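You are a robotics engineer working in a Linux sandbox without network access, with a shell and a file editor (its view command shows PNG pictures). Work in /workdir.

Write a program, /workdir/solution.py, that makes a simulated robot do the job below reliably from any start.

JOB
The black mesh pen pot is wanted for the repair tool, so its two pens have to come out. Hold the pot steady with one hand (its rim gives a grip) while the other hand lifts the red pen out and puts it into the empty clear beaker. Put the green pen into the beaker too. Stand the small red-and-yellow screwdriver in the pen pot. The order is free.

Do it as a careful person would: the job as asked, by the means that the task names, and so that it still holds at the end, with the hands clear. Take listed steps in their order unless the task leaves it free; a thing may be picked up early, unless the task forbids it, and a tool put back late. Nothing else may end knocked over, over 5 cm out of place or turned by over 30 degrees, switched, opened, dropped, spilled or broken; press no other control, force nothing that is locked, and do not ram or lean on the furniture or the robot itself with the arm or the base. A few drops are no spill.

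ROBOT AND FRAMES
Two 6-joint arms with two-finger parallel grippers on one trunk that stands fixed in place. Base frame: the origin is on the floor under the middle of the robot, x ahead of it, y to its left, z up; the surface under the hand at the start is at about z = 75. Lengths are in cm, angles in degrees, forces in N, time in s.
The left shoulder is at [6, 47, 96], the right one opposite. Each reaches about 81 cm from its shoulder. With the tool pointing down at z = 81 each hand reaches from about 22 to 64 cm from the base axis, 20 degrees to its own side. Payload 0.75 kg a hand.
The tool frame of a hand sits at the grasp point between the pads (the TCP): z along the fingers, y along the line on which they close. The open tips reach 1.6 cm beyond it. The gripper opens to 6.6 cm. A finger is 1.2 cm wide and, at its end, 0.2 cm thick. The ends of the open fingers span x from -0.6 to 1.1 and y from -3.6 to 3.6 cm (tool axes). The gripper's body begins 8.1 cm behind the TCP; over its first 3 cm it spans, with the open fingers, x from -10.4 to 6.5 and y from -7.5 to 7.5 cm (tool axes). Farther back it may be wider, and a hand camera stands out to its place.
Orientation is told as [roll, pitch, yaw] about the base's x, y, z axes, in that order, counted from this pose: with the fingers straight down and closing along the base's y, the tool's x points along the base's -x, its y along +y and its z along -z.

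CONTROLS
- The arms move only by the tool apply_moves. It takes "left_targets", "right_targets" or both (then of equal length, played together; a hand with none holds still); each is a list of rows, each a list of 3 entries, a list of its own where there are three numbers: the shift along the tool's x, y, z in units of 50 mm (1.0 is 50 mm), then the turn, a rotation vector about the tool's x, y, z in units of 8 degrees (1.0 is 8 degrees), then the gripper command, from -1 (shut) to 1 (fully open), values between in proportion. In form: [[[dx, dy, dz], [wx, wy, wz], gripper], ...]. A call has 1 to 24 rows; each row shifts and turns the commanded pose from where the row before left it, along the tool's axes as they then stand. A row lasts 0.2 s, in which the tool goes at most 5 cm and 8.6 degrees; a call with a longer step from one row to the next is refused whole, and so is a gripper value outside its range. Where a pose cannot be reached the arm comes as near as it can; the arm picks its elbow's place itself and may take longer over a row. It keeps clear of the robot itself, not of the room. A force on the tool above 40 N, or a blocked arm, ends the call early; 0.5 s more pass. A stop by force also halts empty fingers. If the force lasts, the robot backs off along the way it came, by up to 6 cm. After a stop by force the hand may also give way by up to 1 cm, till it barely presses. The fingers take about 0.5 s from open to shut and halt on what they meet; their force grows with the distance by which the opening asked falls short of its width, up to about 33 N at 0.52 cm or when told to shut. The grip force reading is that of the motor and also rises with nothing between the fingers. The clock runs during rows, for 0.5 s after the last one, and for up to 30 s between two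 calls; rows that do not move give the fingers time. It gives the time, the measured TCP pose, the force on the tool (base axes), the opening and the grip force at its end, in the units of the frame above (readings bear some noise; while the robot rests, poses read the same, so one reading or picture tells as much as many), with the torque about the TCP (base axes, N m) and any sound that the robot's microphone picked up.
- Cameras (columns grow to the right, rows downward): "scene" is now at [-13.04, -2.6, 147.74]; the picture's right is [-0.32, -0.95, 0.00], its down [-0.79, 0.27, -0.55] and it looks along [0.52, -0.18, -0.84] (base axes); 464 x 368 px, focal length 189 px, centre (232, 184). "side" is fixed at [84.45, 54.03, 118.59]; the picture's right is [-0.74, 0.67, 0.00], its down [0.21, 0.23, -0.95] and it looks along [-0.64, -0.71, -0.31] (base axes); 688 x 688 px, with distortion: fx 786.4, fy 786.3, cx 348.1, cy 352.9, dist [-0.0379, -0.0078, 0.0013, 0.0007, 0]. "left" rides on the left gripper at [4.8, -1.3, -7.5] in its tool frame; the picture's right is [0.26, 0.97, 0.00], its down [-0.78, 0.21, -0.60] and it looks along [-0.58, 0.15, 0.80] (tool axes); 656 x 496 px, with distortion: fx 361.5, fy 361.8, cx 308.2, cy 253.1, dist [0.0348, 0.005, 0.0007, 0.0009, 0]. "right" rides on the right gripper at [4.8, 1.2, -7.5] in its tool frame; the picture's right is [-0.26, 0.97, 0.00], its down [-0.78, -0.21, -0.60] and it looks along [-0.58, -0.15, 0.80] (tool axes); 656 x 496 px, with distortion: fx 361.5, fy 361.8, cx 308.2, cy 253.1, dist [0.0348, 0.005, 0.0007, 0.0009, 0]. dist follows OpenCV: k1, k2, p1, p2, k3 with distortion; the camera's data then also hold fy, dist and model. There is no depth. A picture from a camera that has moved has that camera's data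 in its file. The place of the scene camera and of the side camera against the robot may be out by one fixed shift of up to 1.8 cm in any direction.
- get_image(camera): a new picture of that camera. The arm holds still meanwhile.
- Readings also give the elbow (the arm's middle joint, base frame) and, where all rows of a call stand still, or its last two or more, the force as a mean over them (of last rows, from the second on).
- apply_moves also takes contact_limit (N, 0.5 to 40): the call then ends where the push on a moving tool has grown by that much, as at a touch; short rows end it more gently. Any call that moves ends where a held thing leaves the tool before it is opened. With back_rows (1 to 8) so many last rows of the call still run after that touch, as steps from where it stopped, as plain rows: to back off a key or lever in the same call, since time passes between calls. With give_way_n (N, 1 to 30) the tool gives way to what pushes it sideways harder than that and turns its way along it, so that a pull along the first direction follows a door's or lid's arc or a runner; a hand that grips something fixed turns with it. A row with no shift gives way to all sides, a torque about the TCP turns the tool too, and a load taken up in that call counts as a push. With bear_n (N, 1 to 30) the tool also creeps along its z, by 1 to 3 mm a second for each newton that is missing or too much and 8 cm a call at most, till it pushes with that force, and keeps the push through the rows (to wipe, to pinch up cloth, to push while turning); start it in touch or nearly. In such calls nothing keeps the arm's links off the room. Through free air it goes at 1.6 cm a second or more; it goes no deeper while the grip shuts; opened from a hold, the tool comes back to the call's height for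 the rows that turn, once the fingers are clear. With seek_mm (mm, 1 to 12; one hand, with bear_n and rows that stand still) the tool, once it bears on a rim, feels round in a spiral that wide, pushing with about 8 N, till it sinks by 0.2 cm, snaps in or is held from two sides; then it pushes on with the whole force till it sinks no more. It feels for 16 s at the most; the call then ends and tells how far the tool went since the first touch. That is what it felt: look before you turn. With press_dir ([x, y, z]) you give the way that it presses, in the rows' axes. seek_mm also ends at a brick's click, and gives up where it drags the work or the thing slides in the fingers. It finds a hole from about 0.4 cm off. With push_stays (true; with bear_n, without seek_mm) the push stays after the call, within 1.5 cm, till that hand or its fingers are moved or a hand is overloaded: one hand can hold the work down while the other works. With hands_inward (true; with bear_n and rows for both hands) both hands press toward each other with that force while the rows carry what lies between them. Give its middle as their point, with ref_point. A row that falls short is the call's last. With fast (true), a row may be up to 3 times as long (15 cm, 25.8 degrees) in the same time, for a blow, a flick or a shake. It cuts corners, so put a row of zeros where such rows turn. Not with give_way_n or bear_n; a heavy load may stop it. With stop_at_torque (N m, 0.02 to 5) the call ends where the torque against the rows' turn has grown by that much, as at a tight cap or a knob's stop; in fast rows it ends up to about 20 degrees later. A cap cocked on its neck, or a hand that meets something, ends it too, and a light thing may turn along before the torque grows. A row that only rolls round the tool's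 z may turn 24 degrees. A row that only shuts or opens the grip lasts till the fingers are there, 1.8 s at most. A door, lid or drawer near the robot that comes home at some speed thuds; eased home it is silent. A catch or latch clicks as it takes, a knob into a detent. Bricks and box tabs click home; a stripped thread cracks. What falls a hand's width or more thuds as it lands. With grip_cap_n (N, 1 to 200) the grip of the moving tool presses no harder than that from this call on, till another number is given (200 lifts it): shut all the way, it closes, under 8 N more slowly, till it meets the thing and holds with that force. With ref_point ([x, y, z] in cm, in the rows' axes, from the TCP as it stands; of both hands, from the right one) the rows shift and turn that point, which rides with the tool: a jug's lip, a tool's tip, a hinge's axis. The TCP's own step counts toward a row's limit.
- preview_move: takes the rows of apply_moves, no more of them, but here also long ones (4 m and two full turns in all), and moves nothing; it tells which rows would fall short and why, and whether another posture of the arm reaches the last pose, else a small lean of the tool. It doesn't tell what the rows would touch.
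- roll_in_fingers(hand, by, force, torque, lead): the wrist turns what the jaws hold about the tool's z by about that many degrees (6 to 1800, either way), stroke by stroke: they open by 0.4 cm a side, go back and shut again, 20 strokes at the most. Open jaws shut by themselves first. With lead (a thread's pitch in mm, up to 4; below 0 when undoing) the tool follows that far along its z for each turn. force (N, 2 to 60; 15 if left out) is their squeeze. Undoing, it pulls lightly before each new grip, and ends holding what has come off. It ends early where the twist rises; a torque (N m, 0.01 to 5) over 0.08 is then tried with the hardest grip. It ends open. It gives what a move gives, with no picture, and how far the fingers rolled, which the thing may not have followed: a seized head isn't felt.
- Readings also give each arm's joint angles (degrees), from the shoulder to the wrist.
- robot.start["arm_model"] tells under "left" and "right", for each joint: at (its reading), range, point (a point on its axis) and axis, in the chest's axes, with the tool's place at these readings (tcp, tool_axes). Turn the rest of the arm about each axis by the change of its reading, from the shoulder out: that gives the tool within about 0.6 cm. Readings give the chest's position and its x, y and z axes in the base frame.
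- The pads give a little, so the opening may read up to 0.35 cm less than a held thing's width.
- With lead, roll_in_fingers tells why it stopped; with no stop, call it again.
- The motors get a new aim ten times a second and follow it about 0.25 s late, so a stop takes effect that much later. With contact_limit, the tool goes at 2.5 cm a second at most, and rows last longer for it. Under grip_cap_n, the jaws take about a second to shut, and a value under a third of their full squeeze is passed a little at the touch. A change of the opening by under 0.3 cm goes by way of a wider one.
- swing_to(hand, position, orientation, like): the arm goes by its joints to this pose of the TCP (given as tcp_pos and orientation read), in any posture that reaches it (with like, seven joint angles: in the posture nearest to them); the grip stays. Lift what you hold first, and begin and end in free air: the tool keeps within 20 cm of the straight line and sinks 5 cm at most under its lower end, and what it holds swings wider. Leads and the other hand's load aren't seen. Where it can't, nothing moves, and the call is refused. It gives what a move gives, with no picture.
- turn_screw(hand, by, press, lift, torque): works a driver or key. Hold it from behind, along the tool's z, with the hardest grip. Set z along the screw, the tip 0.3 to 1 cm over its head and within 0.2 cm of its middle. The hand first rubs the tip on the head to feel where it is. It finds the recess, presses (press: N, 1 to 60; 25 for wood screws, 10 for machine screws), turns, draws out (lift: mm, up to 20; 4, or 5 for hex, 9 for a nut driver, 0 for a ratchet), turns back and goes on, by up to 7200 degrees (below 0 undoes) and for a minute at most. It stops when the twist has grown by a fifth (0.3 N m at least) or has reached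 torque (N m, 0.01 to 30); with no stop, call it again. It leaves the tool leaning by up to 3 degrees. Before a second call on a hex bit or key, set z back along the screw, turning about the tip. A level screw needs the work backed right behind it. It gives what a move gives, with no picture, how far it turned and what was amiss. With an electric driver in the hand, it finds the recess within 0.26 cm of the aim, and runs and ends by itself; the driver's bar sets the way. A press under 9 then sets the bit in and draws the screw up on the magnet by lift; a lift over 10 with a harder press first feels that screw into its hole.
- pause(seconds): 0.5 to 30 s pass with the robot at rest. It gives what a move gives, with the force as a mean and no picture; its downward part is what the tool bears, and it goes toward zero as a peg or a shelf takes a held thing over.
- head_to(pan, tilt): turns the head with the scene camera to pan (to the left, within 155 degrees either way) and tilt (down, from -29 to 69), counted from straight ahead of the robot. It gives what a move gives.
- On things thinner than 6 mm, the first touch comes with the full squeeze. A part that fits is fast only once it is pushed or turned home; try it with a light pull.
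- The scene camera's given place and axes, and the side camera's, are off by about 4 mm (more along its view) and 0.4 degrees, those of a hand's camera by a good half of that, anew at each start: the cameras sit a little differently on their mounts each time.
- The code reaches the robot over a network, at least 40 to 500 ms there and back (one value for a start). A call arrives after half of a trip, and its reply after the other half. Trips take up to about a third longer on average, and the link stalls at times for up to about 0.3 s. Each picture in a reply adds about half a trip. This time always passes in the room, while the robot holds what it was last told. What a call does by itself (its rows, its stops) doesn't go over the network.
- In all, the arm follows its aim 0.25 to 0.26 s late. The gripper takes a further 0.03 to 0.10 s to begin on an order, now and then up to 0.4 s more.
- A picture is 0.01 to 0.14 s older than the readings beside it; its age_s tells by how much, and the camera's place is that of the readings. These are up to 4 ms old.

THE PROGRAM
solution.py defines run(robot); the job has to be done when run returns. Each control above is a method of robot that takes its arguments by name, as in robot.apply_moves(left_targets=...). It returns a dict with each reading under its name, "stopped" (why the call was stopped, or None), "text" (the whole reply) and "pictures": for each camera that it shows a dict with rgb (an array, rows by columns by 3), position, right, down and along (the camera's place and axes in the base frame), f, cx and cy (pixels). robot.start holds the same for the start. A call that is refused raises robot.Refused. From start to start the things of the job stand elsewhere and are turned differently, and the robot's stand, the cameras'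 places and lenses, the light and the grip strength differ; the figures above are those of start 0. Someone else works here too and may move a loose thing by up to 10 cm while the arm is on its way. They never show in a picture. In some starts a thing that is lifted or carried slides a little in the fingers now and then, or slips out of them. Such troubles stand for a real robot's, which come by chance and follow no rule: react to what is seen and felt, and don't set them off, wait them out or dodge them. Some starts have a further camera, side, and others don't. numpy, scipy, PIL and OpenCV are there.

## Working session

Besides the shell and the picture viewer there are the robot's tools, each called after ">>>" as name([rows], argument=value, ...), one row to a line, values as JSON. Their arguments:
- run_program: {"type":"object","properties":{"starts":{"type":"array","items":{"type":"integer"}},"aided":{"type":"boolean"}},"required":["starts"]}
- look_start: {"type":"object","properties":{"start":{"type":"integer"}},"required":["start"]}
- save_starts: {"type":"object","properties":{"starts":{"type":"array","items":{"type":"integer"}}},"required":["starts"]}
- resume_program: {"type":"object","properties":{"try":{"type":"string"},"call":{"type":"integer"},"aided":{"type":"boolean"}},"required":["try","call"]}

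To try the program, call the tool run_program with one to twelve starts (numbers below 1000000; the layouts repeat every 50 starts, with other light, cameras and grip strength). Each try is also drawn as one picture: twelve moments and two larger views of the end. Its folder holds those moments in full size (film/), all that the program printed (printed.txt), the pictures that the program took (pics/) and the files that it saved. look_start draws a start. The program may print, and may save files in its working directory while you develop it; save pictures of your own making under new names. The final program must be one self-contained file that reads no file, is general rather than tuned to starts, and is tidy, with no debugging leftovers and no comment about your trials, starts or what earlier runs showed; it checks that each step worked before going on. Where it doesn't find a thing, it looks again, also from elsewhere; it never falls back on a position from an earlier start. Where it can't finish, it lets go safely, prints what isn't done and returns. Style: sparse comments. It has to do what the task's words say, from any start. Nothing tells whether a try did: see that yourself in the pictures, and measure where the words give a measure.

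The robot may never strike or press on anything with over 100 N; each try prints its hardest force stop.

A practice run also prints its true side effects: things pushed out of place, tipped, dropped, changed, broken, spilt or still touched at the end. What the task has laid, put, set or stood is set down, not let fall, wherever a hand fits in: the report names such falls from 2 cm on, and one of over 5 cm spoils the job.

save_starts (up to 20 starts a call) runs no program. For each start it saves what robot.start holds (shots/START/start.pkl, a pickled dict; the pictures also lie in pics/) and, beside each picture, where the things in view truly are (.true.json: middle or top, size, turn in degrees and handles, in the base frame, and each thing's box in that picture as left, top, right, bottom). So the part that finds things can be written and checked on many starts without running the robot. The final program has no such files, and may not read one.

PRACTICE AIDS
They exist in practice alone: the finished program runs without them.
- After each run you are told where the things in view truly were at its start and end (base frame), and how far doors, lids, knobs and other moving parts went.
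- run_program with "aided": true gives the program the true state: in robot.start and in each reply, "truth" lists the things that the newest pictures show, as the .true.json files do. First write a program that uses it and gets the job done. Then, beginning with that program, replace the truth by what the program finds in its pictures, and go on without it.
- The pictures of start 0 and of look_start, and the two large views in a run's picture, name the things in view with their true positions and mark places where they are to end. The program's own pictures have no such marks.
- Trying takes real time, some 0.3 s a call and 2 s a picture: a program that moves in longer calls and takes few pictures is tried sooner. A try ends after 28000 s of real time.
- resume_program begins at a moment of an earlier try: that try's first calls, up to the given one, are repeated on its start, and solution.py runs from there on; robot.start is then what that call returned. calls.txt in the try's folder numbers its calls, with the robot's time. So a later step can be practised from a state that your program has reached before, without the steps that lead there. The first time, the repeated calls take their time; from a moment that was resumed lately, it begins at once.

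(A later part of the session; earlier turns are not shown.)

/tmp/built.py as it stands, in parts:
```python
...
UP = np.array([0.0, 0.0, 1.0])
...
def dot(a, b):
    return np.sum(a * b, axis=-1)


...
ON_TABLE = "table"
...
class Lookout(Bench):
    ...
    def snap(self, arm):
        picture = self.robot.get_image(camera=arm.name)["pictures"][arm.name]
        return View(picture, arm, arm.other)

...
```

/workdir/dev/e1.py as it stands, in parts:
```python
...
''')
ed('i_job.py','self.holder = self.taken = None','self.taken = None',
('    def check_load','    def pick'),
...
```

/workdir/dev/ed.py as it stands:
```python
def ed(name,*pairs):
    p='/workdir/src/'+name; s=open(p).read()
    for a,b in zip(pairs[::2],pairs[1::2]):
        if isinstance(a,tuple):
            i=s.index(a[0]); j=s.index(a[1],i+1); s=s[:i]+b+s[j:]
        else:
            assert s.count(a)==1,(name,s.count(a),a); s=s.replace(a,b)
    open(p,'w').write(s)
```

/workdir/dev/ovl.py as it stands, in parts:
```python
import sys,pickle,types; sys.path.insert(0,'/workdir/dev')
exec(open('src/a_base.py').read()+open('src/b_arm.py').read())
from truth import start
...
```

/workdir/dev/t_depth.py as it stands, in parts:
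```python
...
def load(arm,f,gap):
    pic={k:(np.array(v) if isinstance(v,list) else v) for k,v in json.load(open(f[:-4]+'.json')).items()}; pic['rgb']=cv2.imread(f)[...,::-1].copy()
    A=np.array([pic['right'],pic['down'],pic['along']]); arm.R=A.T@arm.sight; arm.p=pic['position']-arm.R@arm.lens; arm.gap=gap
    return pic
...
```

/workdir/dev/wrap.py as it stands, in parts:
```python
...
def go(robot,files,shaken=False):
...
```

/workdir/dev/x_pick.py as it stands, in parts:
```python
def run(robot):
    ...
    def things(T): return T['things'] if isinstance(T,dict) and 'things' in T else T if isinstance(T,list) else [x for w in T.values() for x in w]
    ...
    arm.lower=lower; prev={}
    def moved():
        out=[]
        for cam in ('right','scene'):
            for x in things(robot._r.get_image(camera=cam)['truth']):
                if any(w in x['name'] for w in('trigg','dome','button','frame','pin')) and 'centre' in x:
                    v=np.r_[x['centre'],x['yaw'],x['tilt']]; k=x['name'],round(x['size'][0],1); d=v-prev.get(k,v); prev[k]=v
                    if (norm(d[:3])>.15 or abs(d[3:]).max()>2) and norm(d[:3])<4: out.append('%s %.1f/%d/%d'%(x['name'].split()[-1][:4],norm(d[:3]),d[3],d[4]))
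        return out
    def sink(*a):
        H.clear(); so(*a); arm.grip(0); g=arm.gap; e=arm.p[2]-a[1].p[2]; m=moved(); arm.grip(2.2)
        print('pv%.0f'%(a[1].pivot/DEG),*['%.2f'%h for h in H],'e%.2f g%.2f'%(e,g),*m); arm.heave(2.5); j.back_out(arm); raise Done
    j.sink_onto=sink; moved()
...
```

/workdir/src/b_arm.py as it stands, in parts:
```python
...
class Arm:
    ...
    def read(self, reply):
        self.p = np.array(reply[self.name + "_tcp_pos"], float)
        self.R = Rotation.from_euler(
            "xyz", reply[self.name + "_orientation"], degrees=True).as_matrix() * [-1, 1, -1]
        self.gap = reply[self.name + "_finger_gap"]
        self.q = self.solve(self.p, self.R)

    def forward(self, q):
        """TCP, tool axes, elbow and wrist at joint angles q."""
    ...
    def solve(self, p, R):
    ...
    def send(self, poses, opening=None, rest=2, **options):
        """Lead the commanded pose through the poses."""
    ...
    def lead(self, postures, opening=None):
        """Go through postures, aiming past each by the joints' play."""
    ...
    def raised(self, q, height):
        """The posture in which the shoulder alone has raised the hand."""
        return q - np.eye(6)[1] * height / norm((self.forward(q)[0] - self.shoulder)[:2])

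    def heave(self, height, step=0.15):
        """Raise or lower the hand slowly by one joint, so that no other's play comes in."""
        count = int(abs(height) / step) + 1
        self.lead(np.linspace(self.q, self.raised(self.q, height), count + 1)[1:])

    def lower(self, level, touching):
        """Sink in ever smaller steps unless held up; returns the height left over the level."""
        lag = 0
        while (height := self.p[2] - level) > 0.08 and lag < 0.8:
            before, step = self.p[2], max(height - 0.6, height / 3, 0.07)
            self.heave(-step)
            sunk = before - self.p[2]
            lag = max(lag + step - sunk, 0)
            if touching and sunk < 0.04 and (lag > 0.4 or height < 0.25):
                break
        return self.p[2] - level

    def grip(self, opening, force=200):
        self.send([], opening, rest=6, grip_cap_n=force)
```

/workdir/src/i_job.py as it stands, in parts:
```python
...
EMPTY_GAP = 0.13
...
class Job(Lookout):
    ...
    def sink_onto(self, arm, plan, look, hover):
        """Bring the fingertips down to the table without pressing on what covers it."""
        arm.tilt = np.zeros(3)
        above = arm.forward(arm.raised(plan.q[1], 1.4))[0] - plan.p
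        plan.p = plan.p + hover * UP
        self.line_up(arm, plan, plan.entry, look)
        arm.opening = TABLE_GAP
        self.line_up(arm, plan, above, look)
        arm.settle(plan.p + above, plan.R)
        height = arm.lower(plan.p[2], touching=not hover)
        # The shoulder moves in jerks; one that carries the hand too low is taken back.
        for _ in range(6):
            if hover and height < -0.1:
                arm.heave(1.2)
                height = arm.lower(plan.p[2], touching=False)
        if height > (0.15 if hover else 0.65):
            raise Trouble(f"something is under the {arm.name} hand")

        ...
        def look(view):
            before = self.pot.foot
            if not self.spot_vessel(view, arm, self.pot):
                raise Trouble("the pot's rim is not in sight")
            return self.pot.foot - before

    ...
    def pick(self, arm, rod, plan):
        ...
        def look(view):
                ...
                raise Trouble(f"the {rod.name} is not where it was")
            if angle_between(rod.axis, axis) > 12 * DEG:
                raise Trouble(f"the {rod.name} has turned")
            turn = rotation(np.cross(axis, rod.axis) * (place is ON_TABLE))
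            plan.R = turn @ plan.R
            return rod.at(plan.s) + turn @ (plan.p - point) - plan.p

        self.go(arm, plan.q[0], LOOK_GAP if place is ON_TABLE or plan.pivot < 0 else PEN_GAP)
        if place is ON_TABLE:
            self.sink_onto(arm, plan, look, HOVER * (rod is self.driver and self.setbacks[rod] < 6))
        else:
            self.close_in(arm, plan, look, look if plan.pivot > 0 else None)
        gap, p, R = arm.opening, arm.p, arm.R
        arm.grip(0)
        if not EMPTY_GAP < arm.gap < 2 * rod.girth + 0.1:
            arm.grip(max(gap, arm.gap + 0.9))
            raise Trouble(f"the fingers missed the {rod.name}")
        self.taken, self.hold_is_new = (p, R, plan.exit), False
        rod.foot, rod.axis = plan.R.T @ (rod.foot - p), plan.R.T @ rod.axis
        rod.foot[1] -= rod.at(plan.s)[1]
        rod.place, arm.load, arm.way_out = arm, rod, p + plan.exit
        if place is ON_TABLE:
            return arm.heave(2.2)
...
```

```bash
cd /workdir && cat > dev/gripshift.py <<'EOF'
import pickle,glob,sys,numpy as np
def th(o):
    T=o.get('truth') or []
    T=T['things'] if isinstance(T,dict) and 'things' in T else T if isinstance(T,list) else [x for w in T.values() for x in w]
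    return {x['name']:x for x in T}
for run in sorted(sum((glob.glob('runs/'+a) for a in sys.argv[1:]),[])):
    try: st,log=pickle.load(open(run+'/log.pkl','rb'))
    except Exception: continue
    last={}; out=[]; pend=None
    for n,k,o in log:
        if n=='apply_moves' and 'grip_cap_n' in k and 'right_targets' in k and k['right_targets'][-1][2]==-1 and o['right_tcp_pos'][2]<79 and pend is None: pend=dict(last),o['right_orientation']
        if n=='get_image':
            T=th(o)
            if pend and 'swivel cap' in T and 'swivel cap' in pend[0]:
                a=pend[0]; d=np.subtract(T['swivel cap']['centre'],a['swivel cap']['centre'])@[-.485,.875,0]
                t='shoulder trigger'; tt=(T[t]['yaw']-a[t]['yaw'],T[t]['tilt']-a[t]['tilt']) if t in T and t in a else ()
                out.append('%s%+.2f y%+d %s|'%('P' if abs(pend[1][2])>90 else 'N',d,T['red screwdriver']['yaw']-a['red screwdriver']['yaw'],'/'.join('%d'%x for x in tt))); pend=None
            last.update(T)
    print(run[5:],*out)
EOF
python dev/gripshift.py '054*'; grep -h -B1 -A0 "heave" runs/054_start{104,211}/trace.txt | grep glide | cut -c1-90
```

```text
054_start104 P+0.22 y+1 -36/81| P+0.53 y-5 1/0| N+0.09 y+0 0/0|
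054_start19 P-0.27 y+5 0/16| P+0.14 y-1 0/0| N+0.31 y-2 0/0|
054_start21 P+0.09 y-1 -2/0| P+0.22 y-1 -1/0| N-0.27 y+2 -2/0|
054_start211 P+0.17 y-1 | P+0.62 y-1 -20/0| N+0.00 y-1 0/0|
054_start262 P-0.27 y+3 0/0| P+0.00 y-1 0/0| N+0.09 y+0 0/0|
054_start40 P+0.31 y-2 -3/0| P-0.27 y+2 0/0| N-0.36 y+2 0/0|
15       glide right [ 48.62 -13.84  78.52] err [ 0.1  -0.12 -0.01] F [0.4, 1.5, 5.4] gap 
32       glide right [ 48.52 -13.67  78.52] err [-0.14  0.04 -0.05] F [-14.2, -11.1, 3.9] 
55       glide right [ 49.51 -13.07  78.85] err [-0.15  0.01 -0.06] F [5.6, 5.1, 2.9] gap 
73       glide right [ 49.47 -12.98  78.88] err [ 0.1  -0.14 -0.06] F [-3.3, -3.1, -8.0] g
17       glide right [48.78 -9.46 78.1 ] err [ 0.14 -0.1  -0.  ] F [-11.1, -9.9, 5.0] gap 
41       glide right [48.81 -9.31 78.1 ] err [-0.1  -0.    0.03] F [4.2, 2.7, -8.4] gap 2.
75       glide right [49.88 -8.48 78.41] err [-0.04  0.07 -0.01] F [-15.1, -12.9, 3.1] gap
95       glide right [49.67 -8.52 78.46] err [-0.01 -0.05 -0.11] F [-15.7, -14.0, 3.6] gap
```

```bash
cd /workdir && grep -B12 "something is under" runs/054_start19/trace.txt | cut -c1-120; cd dev && python - <<'EOF'
from ed import ed
ed('i_job.py','''        height = arm.lower(plan.p[2], touching=not hover)
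        # The shoulder moves in jerks; one that carries the hand too low is taken back.
        for _ in range(6):
            if hover and height < -0.1:
                arm.heave(1.2)
                height = arm.lower(plan.p[2], touching=False)
        if height > (0.15 if hover else 0.65):
''','''        arm.heave(-0.7)
        plan.p = plan.p + look(self.snap(arm)) * [1, 1, 0]
        height = arm.lower(plan.p, touching=not hover)
        # The shoulder moves in jerks; one that carries the hand too low is taken back.
        for _ in range(6):
            if hover and height < -0.1:
                arm.heave(1.2)
                height = arm.lower(plan.p, touching=False)
        if height > (0.15 if hover else 0.65):
''','''        arm.grip(0)
        if not EMPTY_GAP < arm.gap < 2 * rod.girth''','''        if place is ON_TABLE:
            arm.grip(0, force=4)
        arm.grip(0)
        if not EMPTY_GAP < arm.gap < 2 * rod.girth''')
ed('b_arm.py','''    def lower(self, level, touching):
        """Sink in ever smaller steps unless held up; returns the height left over the level."""
        lag = 0
        while (height := self.p[2] - level) > 0.08 and lag < 0.8:
            before, step = self.p[2], max(height - 0.6, height / 3, 0.07)
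            self.heave(-step)
''','''    def lower(self, goal, touching):
        """Sink in ever smaller steps unless held up; returns the height left over the goal."""
        lag, across = 0, self.R[:, 1]
        while (height := self.p[2] - goal[2]) > 0.08 and lag < 0.8:
            before, step = self.p[2], max(height - 0.6, height / 3, 0.07)
            end = self.forward(self.raised(self.q, -height))[0]
            sweep = np.cross(UP, end - self.shoulder)
            self.heave(-step, dot(goal - end, across) * dot(sweep, across) / dot(sweep, sweep))
''','''        return self.p[2] - level
''','''        self.ease()
        return self.p[2] - goal[2]

    def ease(self):
        """Take the joints' play out of the command, so that they stop creeping."""
        self.send([self.forward(self.solve(*self.command) - self.slack)[:2]])
        self.slack = np.zeros(6)
''','''    def heave(self, height, step=0.15):
        """Raise or lower the hand slowly by one joint, so that no other's play comes in."""
        count = int(abs(height) / step) + 1
        self.lead(np.linspace(self.q, self.raised(self.q, height), count + 1)[1:])
''','''    def heave(self, height, swing=0):
        """Move slowly by the shoulder alone, so that no other joint's play comes in."""
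        goal = self.raised(self.q, height) + np.eye(6)[0] * swing
        self.lead(np.linspace(self.q, goal, int(abs(height) / 0.15) + 2)[1:])
''')
s=open('x_pick.py').read()
s=s.replace("H.clear(); so(*a); arm.grip(0); g=arm.gap; e=arm.p[2]-a[1].p[2]; m=moved(); arm.grip(2.2)","H.clear(); so(*a); moved(); c=sd(); lat=(arm.p-a[1].p)@[-.485,.875,0]; arm.grip(0,force=4); g4=arm.gap; arm.grip(0); g=arm.gap; e=arm.p[2]-a[1].p[2]; m=moved(); d=sd()-c; arm.grip(0,force=2); arm.send([],2.2,rest=6)")
s=s.replace("'e%.2f g%.2f'%(e,g)","'e%.2f lat%.2f g%.2f/%.2f cap%+.2f y%+d'%(e,lat,g4,g,d[:2]@[-.485,.875],d[2])")
s=s.replace("for cam in ('right','scene'):\n            for x in things(robot._r.get_image(camera=cam)['truth']):\n","for cam in ('right',):\n            for x in things(robot._r.get_image(camera=cam)['truth']):\n                now[x['name']]=x\n")
s=s.replace("    def moved():","    now={}\n    def sd(): return np.r_[now['swivel cap']['centre'][:2],now['red screwdriver']['yaw']]\n    def moved():")
s=s.replace("arm.heave(2.5); j.back_out","arm.heave(2.5); arm.grip(2.2); j.back_out")
open('x_pick.py','w').write(s)
EOF
grep -n "heave(" ../src/*.py
```

```text
72     screwdriver q 0.82 [57.27 -2.79 76.11] [-0.83 -0.56 -0.02]
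73       glide right [49.56 -7.85 79.1 ] err [ 0.    0.03 -0.22] F [13.0, 12.5, -8.4] gap 2.23
74     screwdriver q 0.79 [57.24 -2.78 76.12] [-0.83 -0.56 -0.02]
75       glide right [49.53 -7.85 79.11] err [-0.12 -0.06 -0.2 ] F [13.4, 14.4, -7.7] gap 2.23
76       glide right [49.53 -7.85 79.11] err [ 0.02 -0.08 -0.05] F [0.0, 0.5, -8.4] gap 2.23
77       heave right -0.75 [49.54 -7.97 78.69] gap 2.23
78       heave right -0.38 [49.48 -8.08 78.39] gap 2.23
79       heave right -0.23 [49.5 -8.1 78.3] gap 2.23
80       heave right -0.2 [49.55 -8.07 78.26] gap 2.23
81       heave right -0.18 [49.56 -8.14 78.06] gap 2.23
82       heave right -0.12 [49.51 -8.15 77.96] gap 2.23
83       heave right -0.08 [49.49 -8.17 77.91] gap 2.23
83 PRINT something is under the right hand
../src/b_arm.py:183:    def heave(self, height, swing=0):
../src/b_arm.py:195:            self.heave(-step, dot(goal - end, across) * dot(sweep, across) / dot(sweep, sweep))
../src/i_job.py:54:        arm.heave(-0.7)
../src/i_job.py:60:                arm.heave(1.2)
../src/i_job.py:151:            return arm.heave(2.2)
```

>>> run_program(starts=[211,262,104,40,19], aided=true)

```text
start 211: the program ran to its end; ended at 1 s after 1 calls; force stops 0; side effects: none; picture: runs/056_start211/film.png
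truly, at the start (base frame, cm): pen pot middle [25.4, 3.3, 79.9], turned 118.0 degrees; pen middle [25.8, 4.3, 81.4], turned 118.0 degrees; beaker top [32.3, 24.1, 75.4], turned 70.0 degrees; pen middle [24.2, 3.4, 81.4], turned 115.0 degrees; red screwdriver middle [53.1, -7.2, 75.7], turned -151.0 degrees; pen pot top [25.4, 3.3, 75.4], turned 118.0 degrees; thumb stick middle [42.6, 3.0, 78.2], turned to -0.0 degrees (shut 0.0, open 20.0); ribbon cable middle [45.4, 0.7, 77.7], turned to 0.1 degrees (shut 0.0, open 50.0); ribbon loop middle [47.1, -0.3, 78.1], turned to -0.0 degrees (shut 0.0, open 50.0); flex contact pad middle [49.6, -2.7, 78.3], turned to 1.5 degrees (shut 0.0, open 50.0); worn battery pack middle [41.8, 0.6, 75.3], turned -34.0 degrees; pair of tweezers middle [43.2, -14.9, 75.5], turned -134.0 degrees; tweezer leg middle [42.8, -16.1, 75.5], turned to -0.0 degrees (shut 0.0, open 4.0); swivel cap middle [47.9, -10.1, 75.8], turned to -0.0 degrees (shut 0.0, open 360.0); thumb stick middle [48.7, 6.1, 78.3], turned to -0.0 degrees (shut 0.0, open 20.0); opened gamepad middle [46.6, 3.3, 76.6], turned -90.0 degrees
truly, at the end (base frame, cm): pen pot middle [25.4, 3.3, 79.9], turned 118.0 degrees; pen middle [25.8, 4.3, 81.4], turned 118.0 degrees; beaker top [32.3, 24.1, 75.4], turned 70.0 degrees; pen middle [24.2, 3.4, 81.4], turned 115.0 degrees; red screwdriver middle [53.1, -7.2, 75.7], turned -151.0 degrees; pen pot top [25.4, 3.3, 75.4], turned 118.0 degrees; thumb stick middle [42.6, 3.0, 78.2], turned to -0.0 degrees (shut 0.0, open 20.0); ribbon cable middle [45.4, 0.7, 77.7], turned to 0.1 degrees (shut 0.0, open 50.0); ribbon loop middle [47.1, -0.3, 78.1], turned to -0.0 degrees (shut 0.0, open 50.0); flex contact pad middle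 [49.6, -2.7, 78.3], turned to 1.5 degrees (shut 0.0, open 50.0); worn battery pack middle [41.8, 0.6, 75.3], turned -34.0 degrees; pair of tweezers middle [43.2, -14.9, 75.5], turned -134.0 degrees; tweezer leg middle [42.8, -16.1, 75.5], turned to -0.0 degrees (shut 0.0, open 4.0); swivel cap middle [47.9, -10.1, 75.8], turned to -0.0 degrees (shut 0.0, open 360.0); thumb stick middle [48.7, 6.1, 78.3], turned to -0.0 degrees (shut 0.0, open 20.0); opened gamepad middle [46.6, 3.3, 76.6], turned -90.0 degrees
truly, parts that move: thumb stick turns from 0 (shut) to 20 (open) degrees: -0 at the start, -0 to -0 on the way, -0 at the end; ribbon cable turns from 0 (shut) to 50 (open) degrees: 0.1 at the start, 0.1 to 0.1 on the way, 0.1 at the end; ribbon loop turns from 0 (shut) to 50 (open) degrees: -0 at the start, -0 to -0 on the way, -0 at the end; flex contact pad turns from 0 (shut) to 50 (open) degrees: 1.5 at the start, 1.5 to 1.5 on the way, 1.5 at the end; tweezer leg turns from 0 (shut) to 4 (open) degrees: -0 at the start, -0 to -0 on the way, -0 at the end; swivel cap turns from 0 (shut) to 360 (open) degrees: -0 at the start, -0 to -0 on the way, -0 at the end; thumb stick turns from 0 (shut) to 20 (open) degrees: -0 at the start, -0 to -0 on the way, -0 at the end
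z0 [ 34.84  -6.36 102.92] [-0.2, -1.7, -0.9] [-0.7, 0.5, 0.1]
start 102.92 6.6 scre[53.1,-7.2,75.7]-151/1

start 262: the program ran to its end; ended at 0 s after 1 calls; force stops 0; side effects: none; picture: runs/056_start262/film.png
truly, at the start (base frame, cm): pen pot middle [27.0, -9.1, 79.9], turned 134.0 degrees; pen middle [27.1, -8.0, 81.4], turned 135.0 degrees; beaker top [31.7, 8.0, 75.4], turned -55.0 degrees; pen middle [25.8, -9.3, 81.4], turned 131.0 degrees; red screwdriver middle [53.1, -12.2, 75.7], turned -151.0 degrees; pen pot top [27.0, -9.1, 75.4], turned 134.0 degrees; lab beaker middle [31.6, 8.1, 79.7], turned -55.0 degrees; tweezer leg middle [42.8, -21.1, 75.5], turned to -0.0 degrees (shut 0.0, open 4.0); pair of tweezers middle [43.2, -19.9, 75.5], turned -134.0 degrees; thumb stick middle [42.6, -2.0, 78.2], turned to -0.0 degrees (shut 0.0, open 20.0); inner frame middle [49.3, -19.3, 75.7], turned -123.0 degrees; swivel cap middle [47.9, -15.1, 75.8], turned to -0.0 degrees (shut 0.0, open 360.0); ribbon cable middle [45.4, -4.3, 77.7], turned to 0.1 degrees (shut 0.0, open 50.0); thumb stick middle [48.7, 1.1, 78.3], turned to -0.0 degrees (shut 0.0, open 20.0); worn battery pack middle [41.8, -4.4, 75.3], turned -34.0 degrees; opened gamepad middle [46.6, -1.7, 76.6], turned -90.0 degrees
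truly, at the end (base frame, cm): pen pot middle [27.0, -9.1, 79.9], turned 134.0 degrees; pen middle [27.1, -8.0, 81.4], turned 135.0 degrees; beaker top [31.7, 8.0, 75.4], turned -55.0 degrees; pen middle [25.8, -9.3, 81.4], turned 131.0 degrees; red screwdriver middle [53.1, -12.2, 75.7], turned -151.0 degrees; pen pot top [27.0, -9.1, 75.4], turned 134.0 degrees; lab beaker middle [31.6, 8.1, 79.7], turned -55.0 degrees; tweezer leg middle [42.8, -21.1, 75.5], turned to -0.0 degrees (shut 0.0, open 4.0); pair of tweezers middle [43.2, -19.9, 75.5], turned -134.0 degrees; thumb stick middle [42.6, -2.0, 78.2], turned to -0.0 degrees (shut 0.0, open 20.0); inner frame middle [49.3, -19.3, 75.7], turned -123.0 degrees; swivel cap middle [47.9, -15.1, 75.8], turned to -0.0 degrees (shut 0.0, open 360.0); ribbon cable middle [45.4, -4.3, 77.7], turned to 0.1 degrees (shut 0.0, open 50.0); thumb stick middle [48.7, 1.1, 78.3], turned to -0.0 degrees (shut 0.0, open 20.0); worn battery pack middle [41.8, -4.4, 75.3], turned -34.0 degrees; opened gamepad middle [46.6, -1.7, 76.6], turned -90.0 degrees
truly, parts that move: tweezer leg turns from 0 (shut) to 4 (open) degrees: -0 at the start, -0 to -0 on the way, -0 at the end; thumb stick turns from 0 (shut) to 20 (open) degrees: -0 at the start, -0 to -0 on the way, -0 at the end; swivel cap turns from 0 (shut) to 360 (open) degrees: -0 at the start, -0 to -0 on the way, -0 at the end; ribbon cable turns from 0 (shut) to 50 (open) degrees: 0.1 at the start, 0.1 to 0.1 on the way, 0.1 at the end; thumb stick turns from 0 (shut) to 20 (open) degrees: -0 at the start, -0 to -0 on the way, -0 at the end
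z0 [ 36.24 -30.93 105.99] [0.2, -0.8, -0.4] [-0.2, 0.5, 0.0]
start 105.99 6.6 scre[53.1,-12.2,75.7]-151/1 fram[49.3,-19.3,75.7]-123/0

start 104: the program ran to its end; ended at 0 s after 1 calls; force stops 0; side effects: none; picture: runs/056_start104/film.png
truly, at the start (base frame, cm): pen pot middle [26.8, -6.3, 79.9], turned -83.0 degrees; pen middle [26.1, -7.2, 81.4], turned -82.0 degrees; beaker top [30.6, 15.4, 75.4], turned -26.0 degrees; pen middle [27.9, -6.9, 81.4], turned -86.0 degrees; red screwdriver middle [53.1, -12.2, 75.7], turned -151.0 degrees; pen pot top [26.8, -6.3, 75.4], turned -83.0 degrees; lab beaker middle [30.4, 15.5, 79.7], turned -26.0 degrees; thumb stick middle [42.6, -2.0, 78.2], turned to -0.0 degrees (shut 0.0, open 20.0); pair of tweezers middle [43.2, -19.9, 75.5], turned -134.0 degrees; tweezer leg middle [42.8, -21.1, 75.5], turned to -0.0 degrees (shut 0.0, open 4.0); ribbon cable middle [45.4, -4.3, 77.7], turned to 0.1 degrees (shut 0.0, open 50.0); ribbon loop middle [47.1, -5.3, 78.1], turned to -0.0 degrees (shut 0.0, open 50.0); thumb stick middle [48.7, 1.1, 78.3], turned to -0.0 degrees (shut 0.0, open 20.0); swivel cap middle [47.9, -15.1, 75.8], turned to -0.0 degrees (shut 0.0, open 360.0); flex contact pad middle [49.6, -7.7, 78.3], turned to 1.5 degrees (shut 0.0, open 50.0); worn battery pack middle [41.8, -4.4, 75.3], turned -34.0 degrees
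truly, at the end (base frame, cm): pen pot middle [26.8, -6.3, 79.9], turned -83.0 degrees; pen middle [26.1, -7.2, 81.4], turned -82.0 degrees; beaker top [30.6, 15.4, 75.4], turned -26.0 degrees; pen middle [27.9, -6.9, 81.4], turned -86.0 degrees; red screwdriver middle [53.1, -12.2, 75.7], turned -151.0 degrees; pen pot top [26.8, -6.3, 75.4], turned -83.0 degrees; lab beaker middle [30.4, 15.5, 79.7], turned -26.0 degrees; thumb stick middle [42.6, -2.0, 78.2], turned to -0.0 degrees (shut 0.0, open 20.0); pair of tweezers middle [43.2, -19.9, 75.5], turned -134.0 degrees; tweezer leg middle [42.8, -21.1, 75.5], turned to -0.0 degrees (shut 0.0, open 4.0); ribbon cable middle [45.4, -4.3, 77.7], turned to 0.1 degrees (shut 0.0, open 50.0); ribbon loop middle [47.1, -5.3, 78.1], turned to -0.0 degrees (shut 0.0, open 50.0); thumb stick middle [48.7, 1.1, 78.3], turned to -0.0 degrees (shut 0.0, open 20.0); swivel cap middle [47.9, -15.1, 75.8], turned to -0.0 degrees (shut 0.0, open 360.0); flex contact pad middle [49.6, -7.7, 78.3], turned to 1.5 degrees (shut 0.0, open 50.0); worn battery pack middle [41.8, -4.4, 75.3], turned -34.0 degrees
truly, parts that move: thumb stick turns from 0 (shut) to 20 (open) degrees: -0 at the start, -0 to -0 on the way, -0 at the end; tweezer leg turns from 0 (shut) to 4 (open) degrees: -0 at the start, -0 to -0 on the way, -0 at the end; ribbon cable turns from 0 (shut) to 50 (open) degrees: 0.1 at the start, 0.1 to 0.1 on the way, 0.1 at the end; ribbon loop turns from 0 (shut) to 50 (open) degrees: -0 at the start, -0 to -0 on the way, -0 at the end; thumb stick turns from 0 (shut) to 20 (open) degrees: -0 at the start, -0 to -0 on the way, -0 at the end; swivel cap turns from 0 (shut) to 360 (open) degrees: -0 at the start, -0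 to -0 on the way, -0 at the end; flex contact pad turns from 0 (shut) to 50 (open) degrees: 1.5 at the start, 1.5 to 1.5 on the way, 1.5 at the end
z0 [ 30.85 -17.38 107.15] [0.9, 0.8, 0.1] [-0.5, 0.4, 0.1]
start 107.15 6.6 scre[53.1,-12.2,75.7]-151/1

start 40: the program ran to its end; ended at 0 s after 1 calls; force stops 0; side effects: none; picture: runs/056_start40/film.png
truly, at the start (base frame, cm): pen pot middle [24.2, -3.1, 79.9], turned -145.0 degrees; pen middle [23.1, -2.8, 81.4], turned -144.0 degrees; pen middle [24.2, -4.3, 81.4], turned -148.0 degrees; red screwdriver middle [58.1, -7.2, 75.7], turned -151.0 degrees; pen pot top [24.2, -3.1, 75.4], turned -145.0 degrees; lab beaker middle [28.3, 13.1, 79.7], turned 27.0 degrees; thumb stick middle [47.6, 3.0, 78.2], turned to -0.0 degrees (shut 0.0, open 20.0); thumb stick middle [53.7, 6.1, 78.3], turned to -0.0 degrees (shut 0.0, open 20.0); ribbon cable middle [50.4, 0.7, 77.7], turned to 0.1 degrees (shut 0.0, open 50.0); worn battery pack middle [46.8, 0.6, 75.3], turned -34.0 degrees; opened gamepad middle [51.6, 3.3, 76.6], turned -90.0 degrees; ribbon loop middle [52.1, -0.3, 78.1], turned to -0.0 degrees (shut 0.0, open 50.0); flex tail middle [57.3, 2.6, 78.4], turned to -0.0 degrees (shut 0.0, open 50.0); flex contact pad middle [54.6, -2.7, 78.3], turned to 1.5 degrees (shut 0.0, open 50.0); key board middle [55.6, 0.9, 77.2], turned -90.0 degrees; flex cable middle [57.7, 0.1, 78.1], turned to -0.0 degrees (shut 0.0, open 50.0)
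truly, at the end (base frame, cm): pen pot middle [24.2, -3.1, 79.9], turned -145.0 degrees; pen middle [23.1, -2.8, 81.4], turned -144.0 degrees; pen middle [24.2, -4.3, 81.4], turned -148.0 degrees; red screwdriver middle [58.1, -7.2, 75.7], turned -151.0 degrees; pen pot top [24.2, -3.1, 75.4], turned -145.0 degrees; lab beaker middle [28.3, 13.1, 79.7], turned 27.0 degrees; thumb stick middle [47.6, 3.0, 78.2], turned to -0.0 degrees (shut 0.0, open 20.0); thumb stick middle [53.7, 6.1, 78.3], turned to -0.0 degrees (shut 0.0, open 20.0); ribbon cable middle [50.4, 0.7, 77.7], turned to 0.1 degrees (shut 0.0, open 50.0); worn battery pack middle [46.8, 0.6, 75.3], turned -34.0 degrees; opened gamepad middle [51.6, 3.3, 76.6], turned -90.0 degrees; ribbon loop middle [52.1, -0.3, 78.1], turned to -0.0 degrees (shut 0.0, open 50.0); flex tail middle [57.3, 2.6, 78.4], turned to -0.0 degrees (shut 0.0, open 50.0); flex contact pad middle [54.6, -2.7, 78.3], turned to 1.5 degrees (shut 0.0, open 50.0); key board middle [55.6, 0.9, 77.2], turned -90.0 degrees; flex cable middle [57.7, 0.1, 78.1], turned to -0.0 degrees (shut 0.0, open 50.0)
truly, parts that move: thumb stick turns from 0 (shut) to 20 (open) degrees: -0 at the start, -0 to -0 on the way, -0 at the end; thumb stick turns from 0 (shut) to 20 (open) degrees: -0 at the start, -0 to -0 on the way, -0 at the end; ribbon cable turns from 0 (shut) to 50 (open) degrees: 0.1 at the start, 0.1 to 0.1 on the way, 0.1 at the end; ribbon loop turns from 0 (shut) to 50 (open) degrees: -0 at the start, -0 to -0 on the way, -0 at the end; flex tail turns from 0 (shut) to 50 (open) degrees: -0 at the start, -0 to -0 on the way, -0 at the end; flex contact pad turns from 0 (shut) to 50 (open) degrees: 1.5 at the start, 1.5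 to 1.5 on the way, 1.5 at the end; flex cable turns from 0 (shut) to 50 (open) degrees: -0 at the start, -0 to -0 on the way, -0 at the end
z0 [ 31.28 -16.55 110.7 ] [-0.1, -1.1, -0.4] [-0.5, 0.5, 0.1]
start 110.7 6.6 scre[58.1,-7.2,75.7]-151/1

start 19: the program ran to its end; ended at 0 s after 1 calls; force stops 0; side effects: none; picture: runs/056_start19/film.png
truly, at the start (base frame, cm): pen pot middle [32.5, -4.9, 79.9], turned 78.0 degrees; pen middle [33.5, -4.4, 81.4], turned 78.0 degrees; beaker top [30.5, 13.2, 75.4], turned 174.0 degrees; pen middle [31.7, -4.0, 81.4], turned 75.0 degrees; red screwdriver middle [53.1, -7.2, 75.7], turned -151.0 degrees; pen pot top [32.5, -4.9, 75.4], turned 78.0 degrees; lab beaker middle [30.7, 13.2, 79.7], turned 174.0 degrees; thumb stick middle [42.6, 3.0, 78.2], turned to -0.0 degrees (shut 0.0, open 20.0); thumb stick middle [48.7, 6.1, 78.3], turned to -0.0 degrees (shut 0.0, open 20.0); ribbon cable middle [45.4, 0.7, 77.7], turned to 0.1 degrees (shut 0.0, open 50.0); opened gamepad middle [46.6, 3.3, 76.6], turned -90.0 degrees; worn battery pack middle [41.8, 0.6, 75.3], turned -34.0 degrees; ribbon loop middle [47.1, -0.3, 78.1], turned to -0.0 degrees (shut 0.0, open 50.0); flex tail middle [52.3, 2.6, 78.4], turned to -0.0 degrees (shut 0.0, open 50.0); key board middle [50.6, 0.9, 77.2], turned -90.0 degrees; flex contact pad middle [49.6, -2.7, 78.3], turned to 1.5 degrees (shut 0.0, open 50.0)
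truly, at the end (base frame, cm): pen pot middle [32.5, -4.9, 79.9], turned 78.0 degrees; pen middle [33.5, -4.4, 81.4], turned 78.0 degrees; beaker top [30.5, 13.2, 75.4], turned 174.0 degrees; pen middle [31.7, -4.0, 81.4], turned 75.0 degrees; red screwdriver middle [53.1, -7.2, 75.7], turned -151.0 degrees; pen pot top [32.5, -4.9, 75.4], turned 78.0 degrees; lab beaker middle [30.7, 13.2, 79.7], turned 174.0 degrees; thumb stick middle [42.6, 3.0, 78.2], turned to -0.0 degrees (shut 0.0, open 20.0); thumb stick middle [48.7, 6.1, 78.3], turned to -0.0 degrees (shut 0.0, open 20.0); ribbon cable middle [45.4, 0.7, 77.7], turned to 0.1 degrees (shut 0.0, open 50.0); opened gamepad middle [46.6, 3.3, 76.6], turned -90.0 degrees; worn battery pack middle [41.8, 0.6, 75.3], turned -34.0 degrees; ribbon loop middle [47.1, -0.3, 78.1], turned to -0.0 degrees (shut 0.0, open 50.0); flex tail middle [52.3, 2.6, 78.4], turned to -0.0 degrees (shut 0.0, open 50.0); key board middle [50.6, 0.9, 77.2], turned -90.0 degrees; flex contact pad middle [49.6, -2.7, 78.3], turned to 1.5 degrees (shut 0.0, open 50.0)
truly, parts that move: thumb stick turns from 0 (shut) to 20 (open) degrees: -0 at the start, -0 to -0 on the way, -0 at the end; thumb stick turns from 0 (shut) to 20 (open) degrees: -0 at the start, -0 to -0 on the way, -0 at the end; ribbon cable turns from 0 (shut) to 50 (open) degrees: 0.1 at the start, 0.1 to 0.1 on the way, 0.1 at the end; ribbon loop turns from 0 (shut) to 50 (open) degrees: -0 at the start, -0 to -0 on the way, -0 at the end; flex tail turns from 0 (shut) to 50 (open) degrees: -0 at the start, -0 to -0 on the way, -0 at the end; flex contact pad turns from 0 (shut) to 50 (open) degrees: 1.5 at the start, 1.5 to 1.5 on the way, 1.5 at the end
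z0 [ 30.21 -18.5  111.97] [0.5, 0.7, 0.1] [-0.4, 0.3, 0.1]
start 111.97 6.6 scre[53.1,-7.2,75.7]-151/1
```

```bash
cd /workdir/dev && python - <<'EOF'
from ed import ed
ed('i_job.py','''        arm.heave(-0.7)
        plan.p = plan.p + look(self.snap(arm)) * [1, 1, 0]
        height = arm.lower(plan.p, touching=not hover)
        # The shoulder moves in jerks; one that carries the hand too low is taken back.
        for _ in range(6):
            if hover and height < -0.1:
                arm.heave(1.2)
                height = arm.lower(plan.p, touching=False)
''','''        # The shoulder moves in jerks; one that carries the hand too low is taken back.
        for again in range(6):
            if again:
                arm.heave(1.7)
            arm.heave(plan.p[2] + 0.65 - arm.p[2])
            plan.p = plan.p + look(self.snap(arm)) * [1, 1, 0]
            height = arm.lower(plan.p, touching=not hover)
            if height > -0.1 or not hover:
                break
''')
EOF
cat > sol_pick.py <<'EOF'
import sys,glob; sys.path.insert(0,'/workdir/dev')
import wrap
def run(robot):
    wrap.go(robot,sorted(glob.glob('/workdir/src/*.py'))+['/workdir/dev/x_pick.py'])
EOF
cp sol_pick.py ../solution.py
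```

```text
(no output)
```

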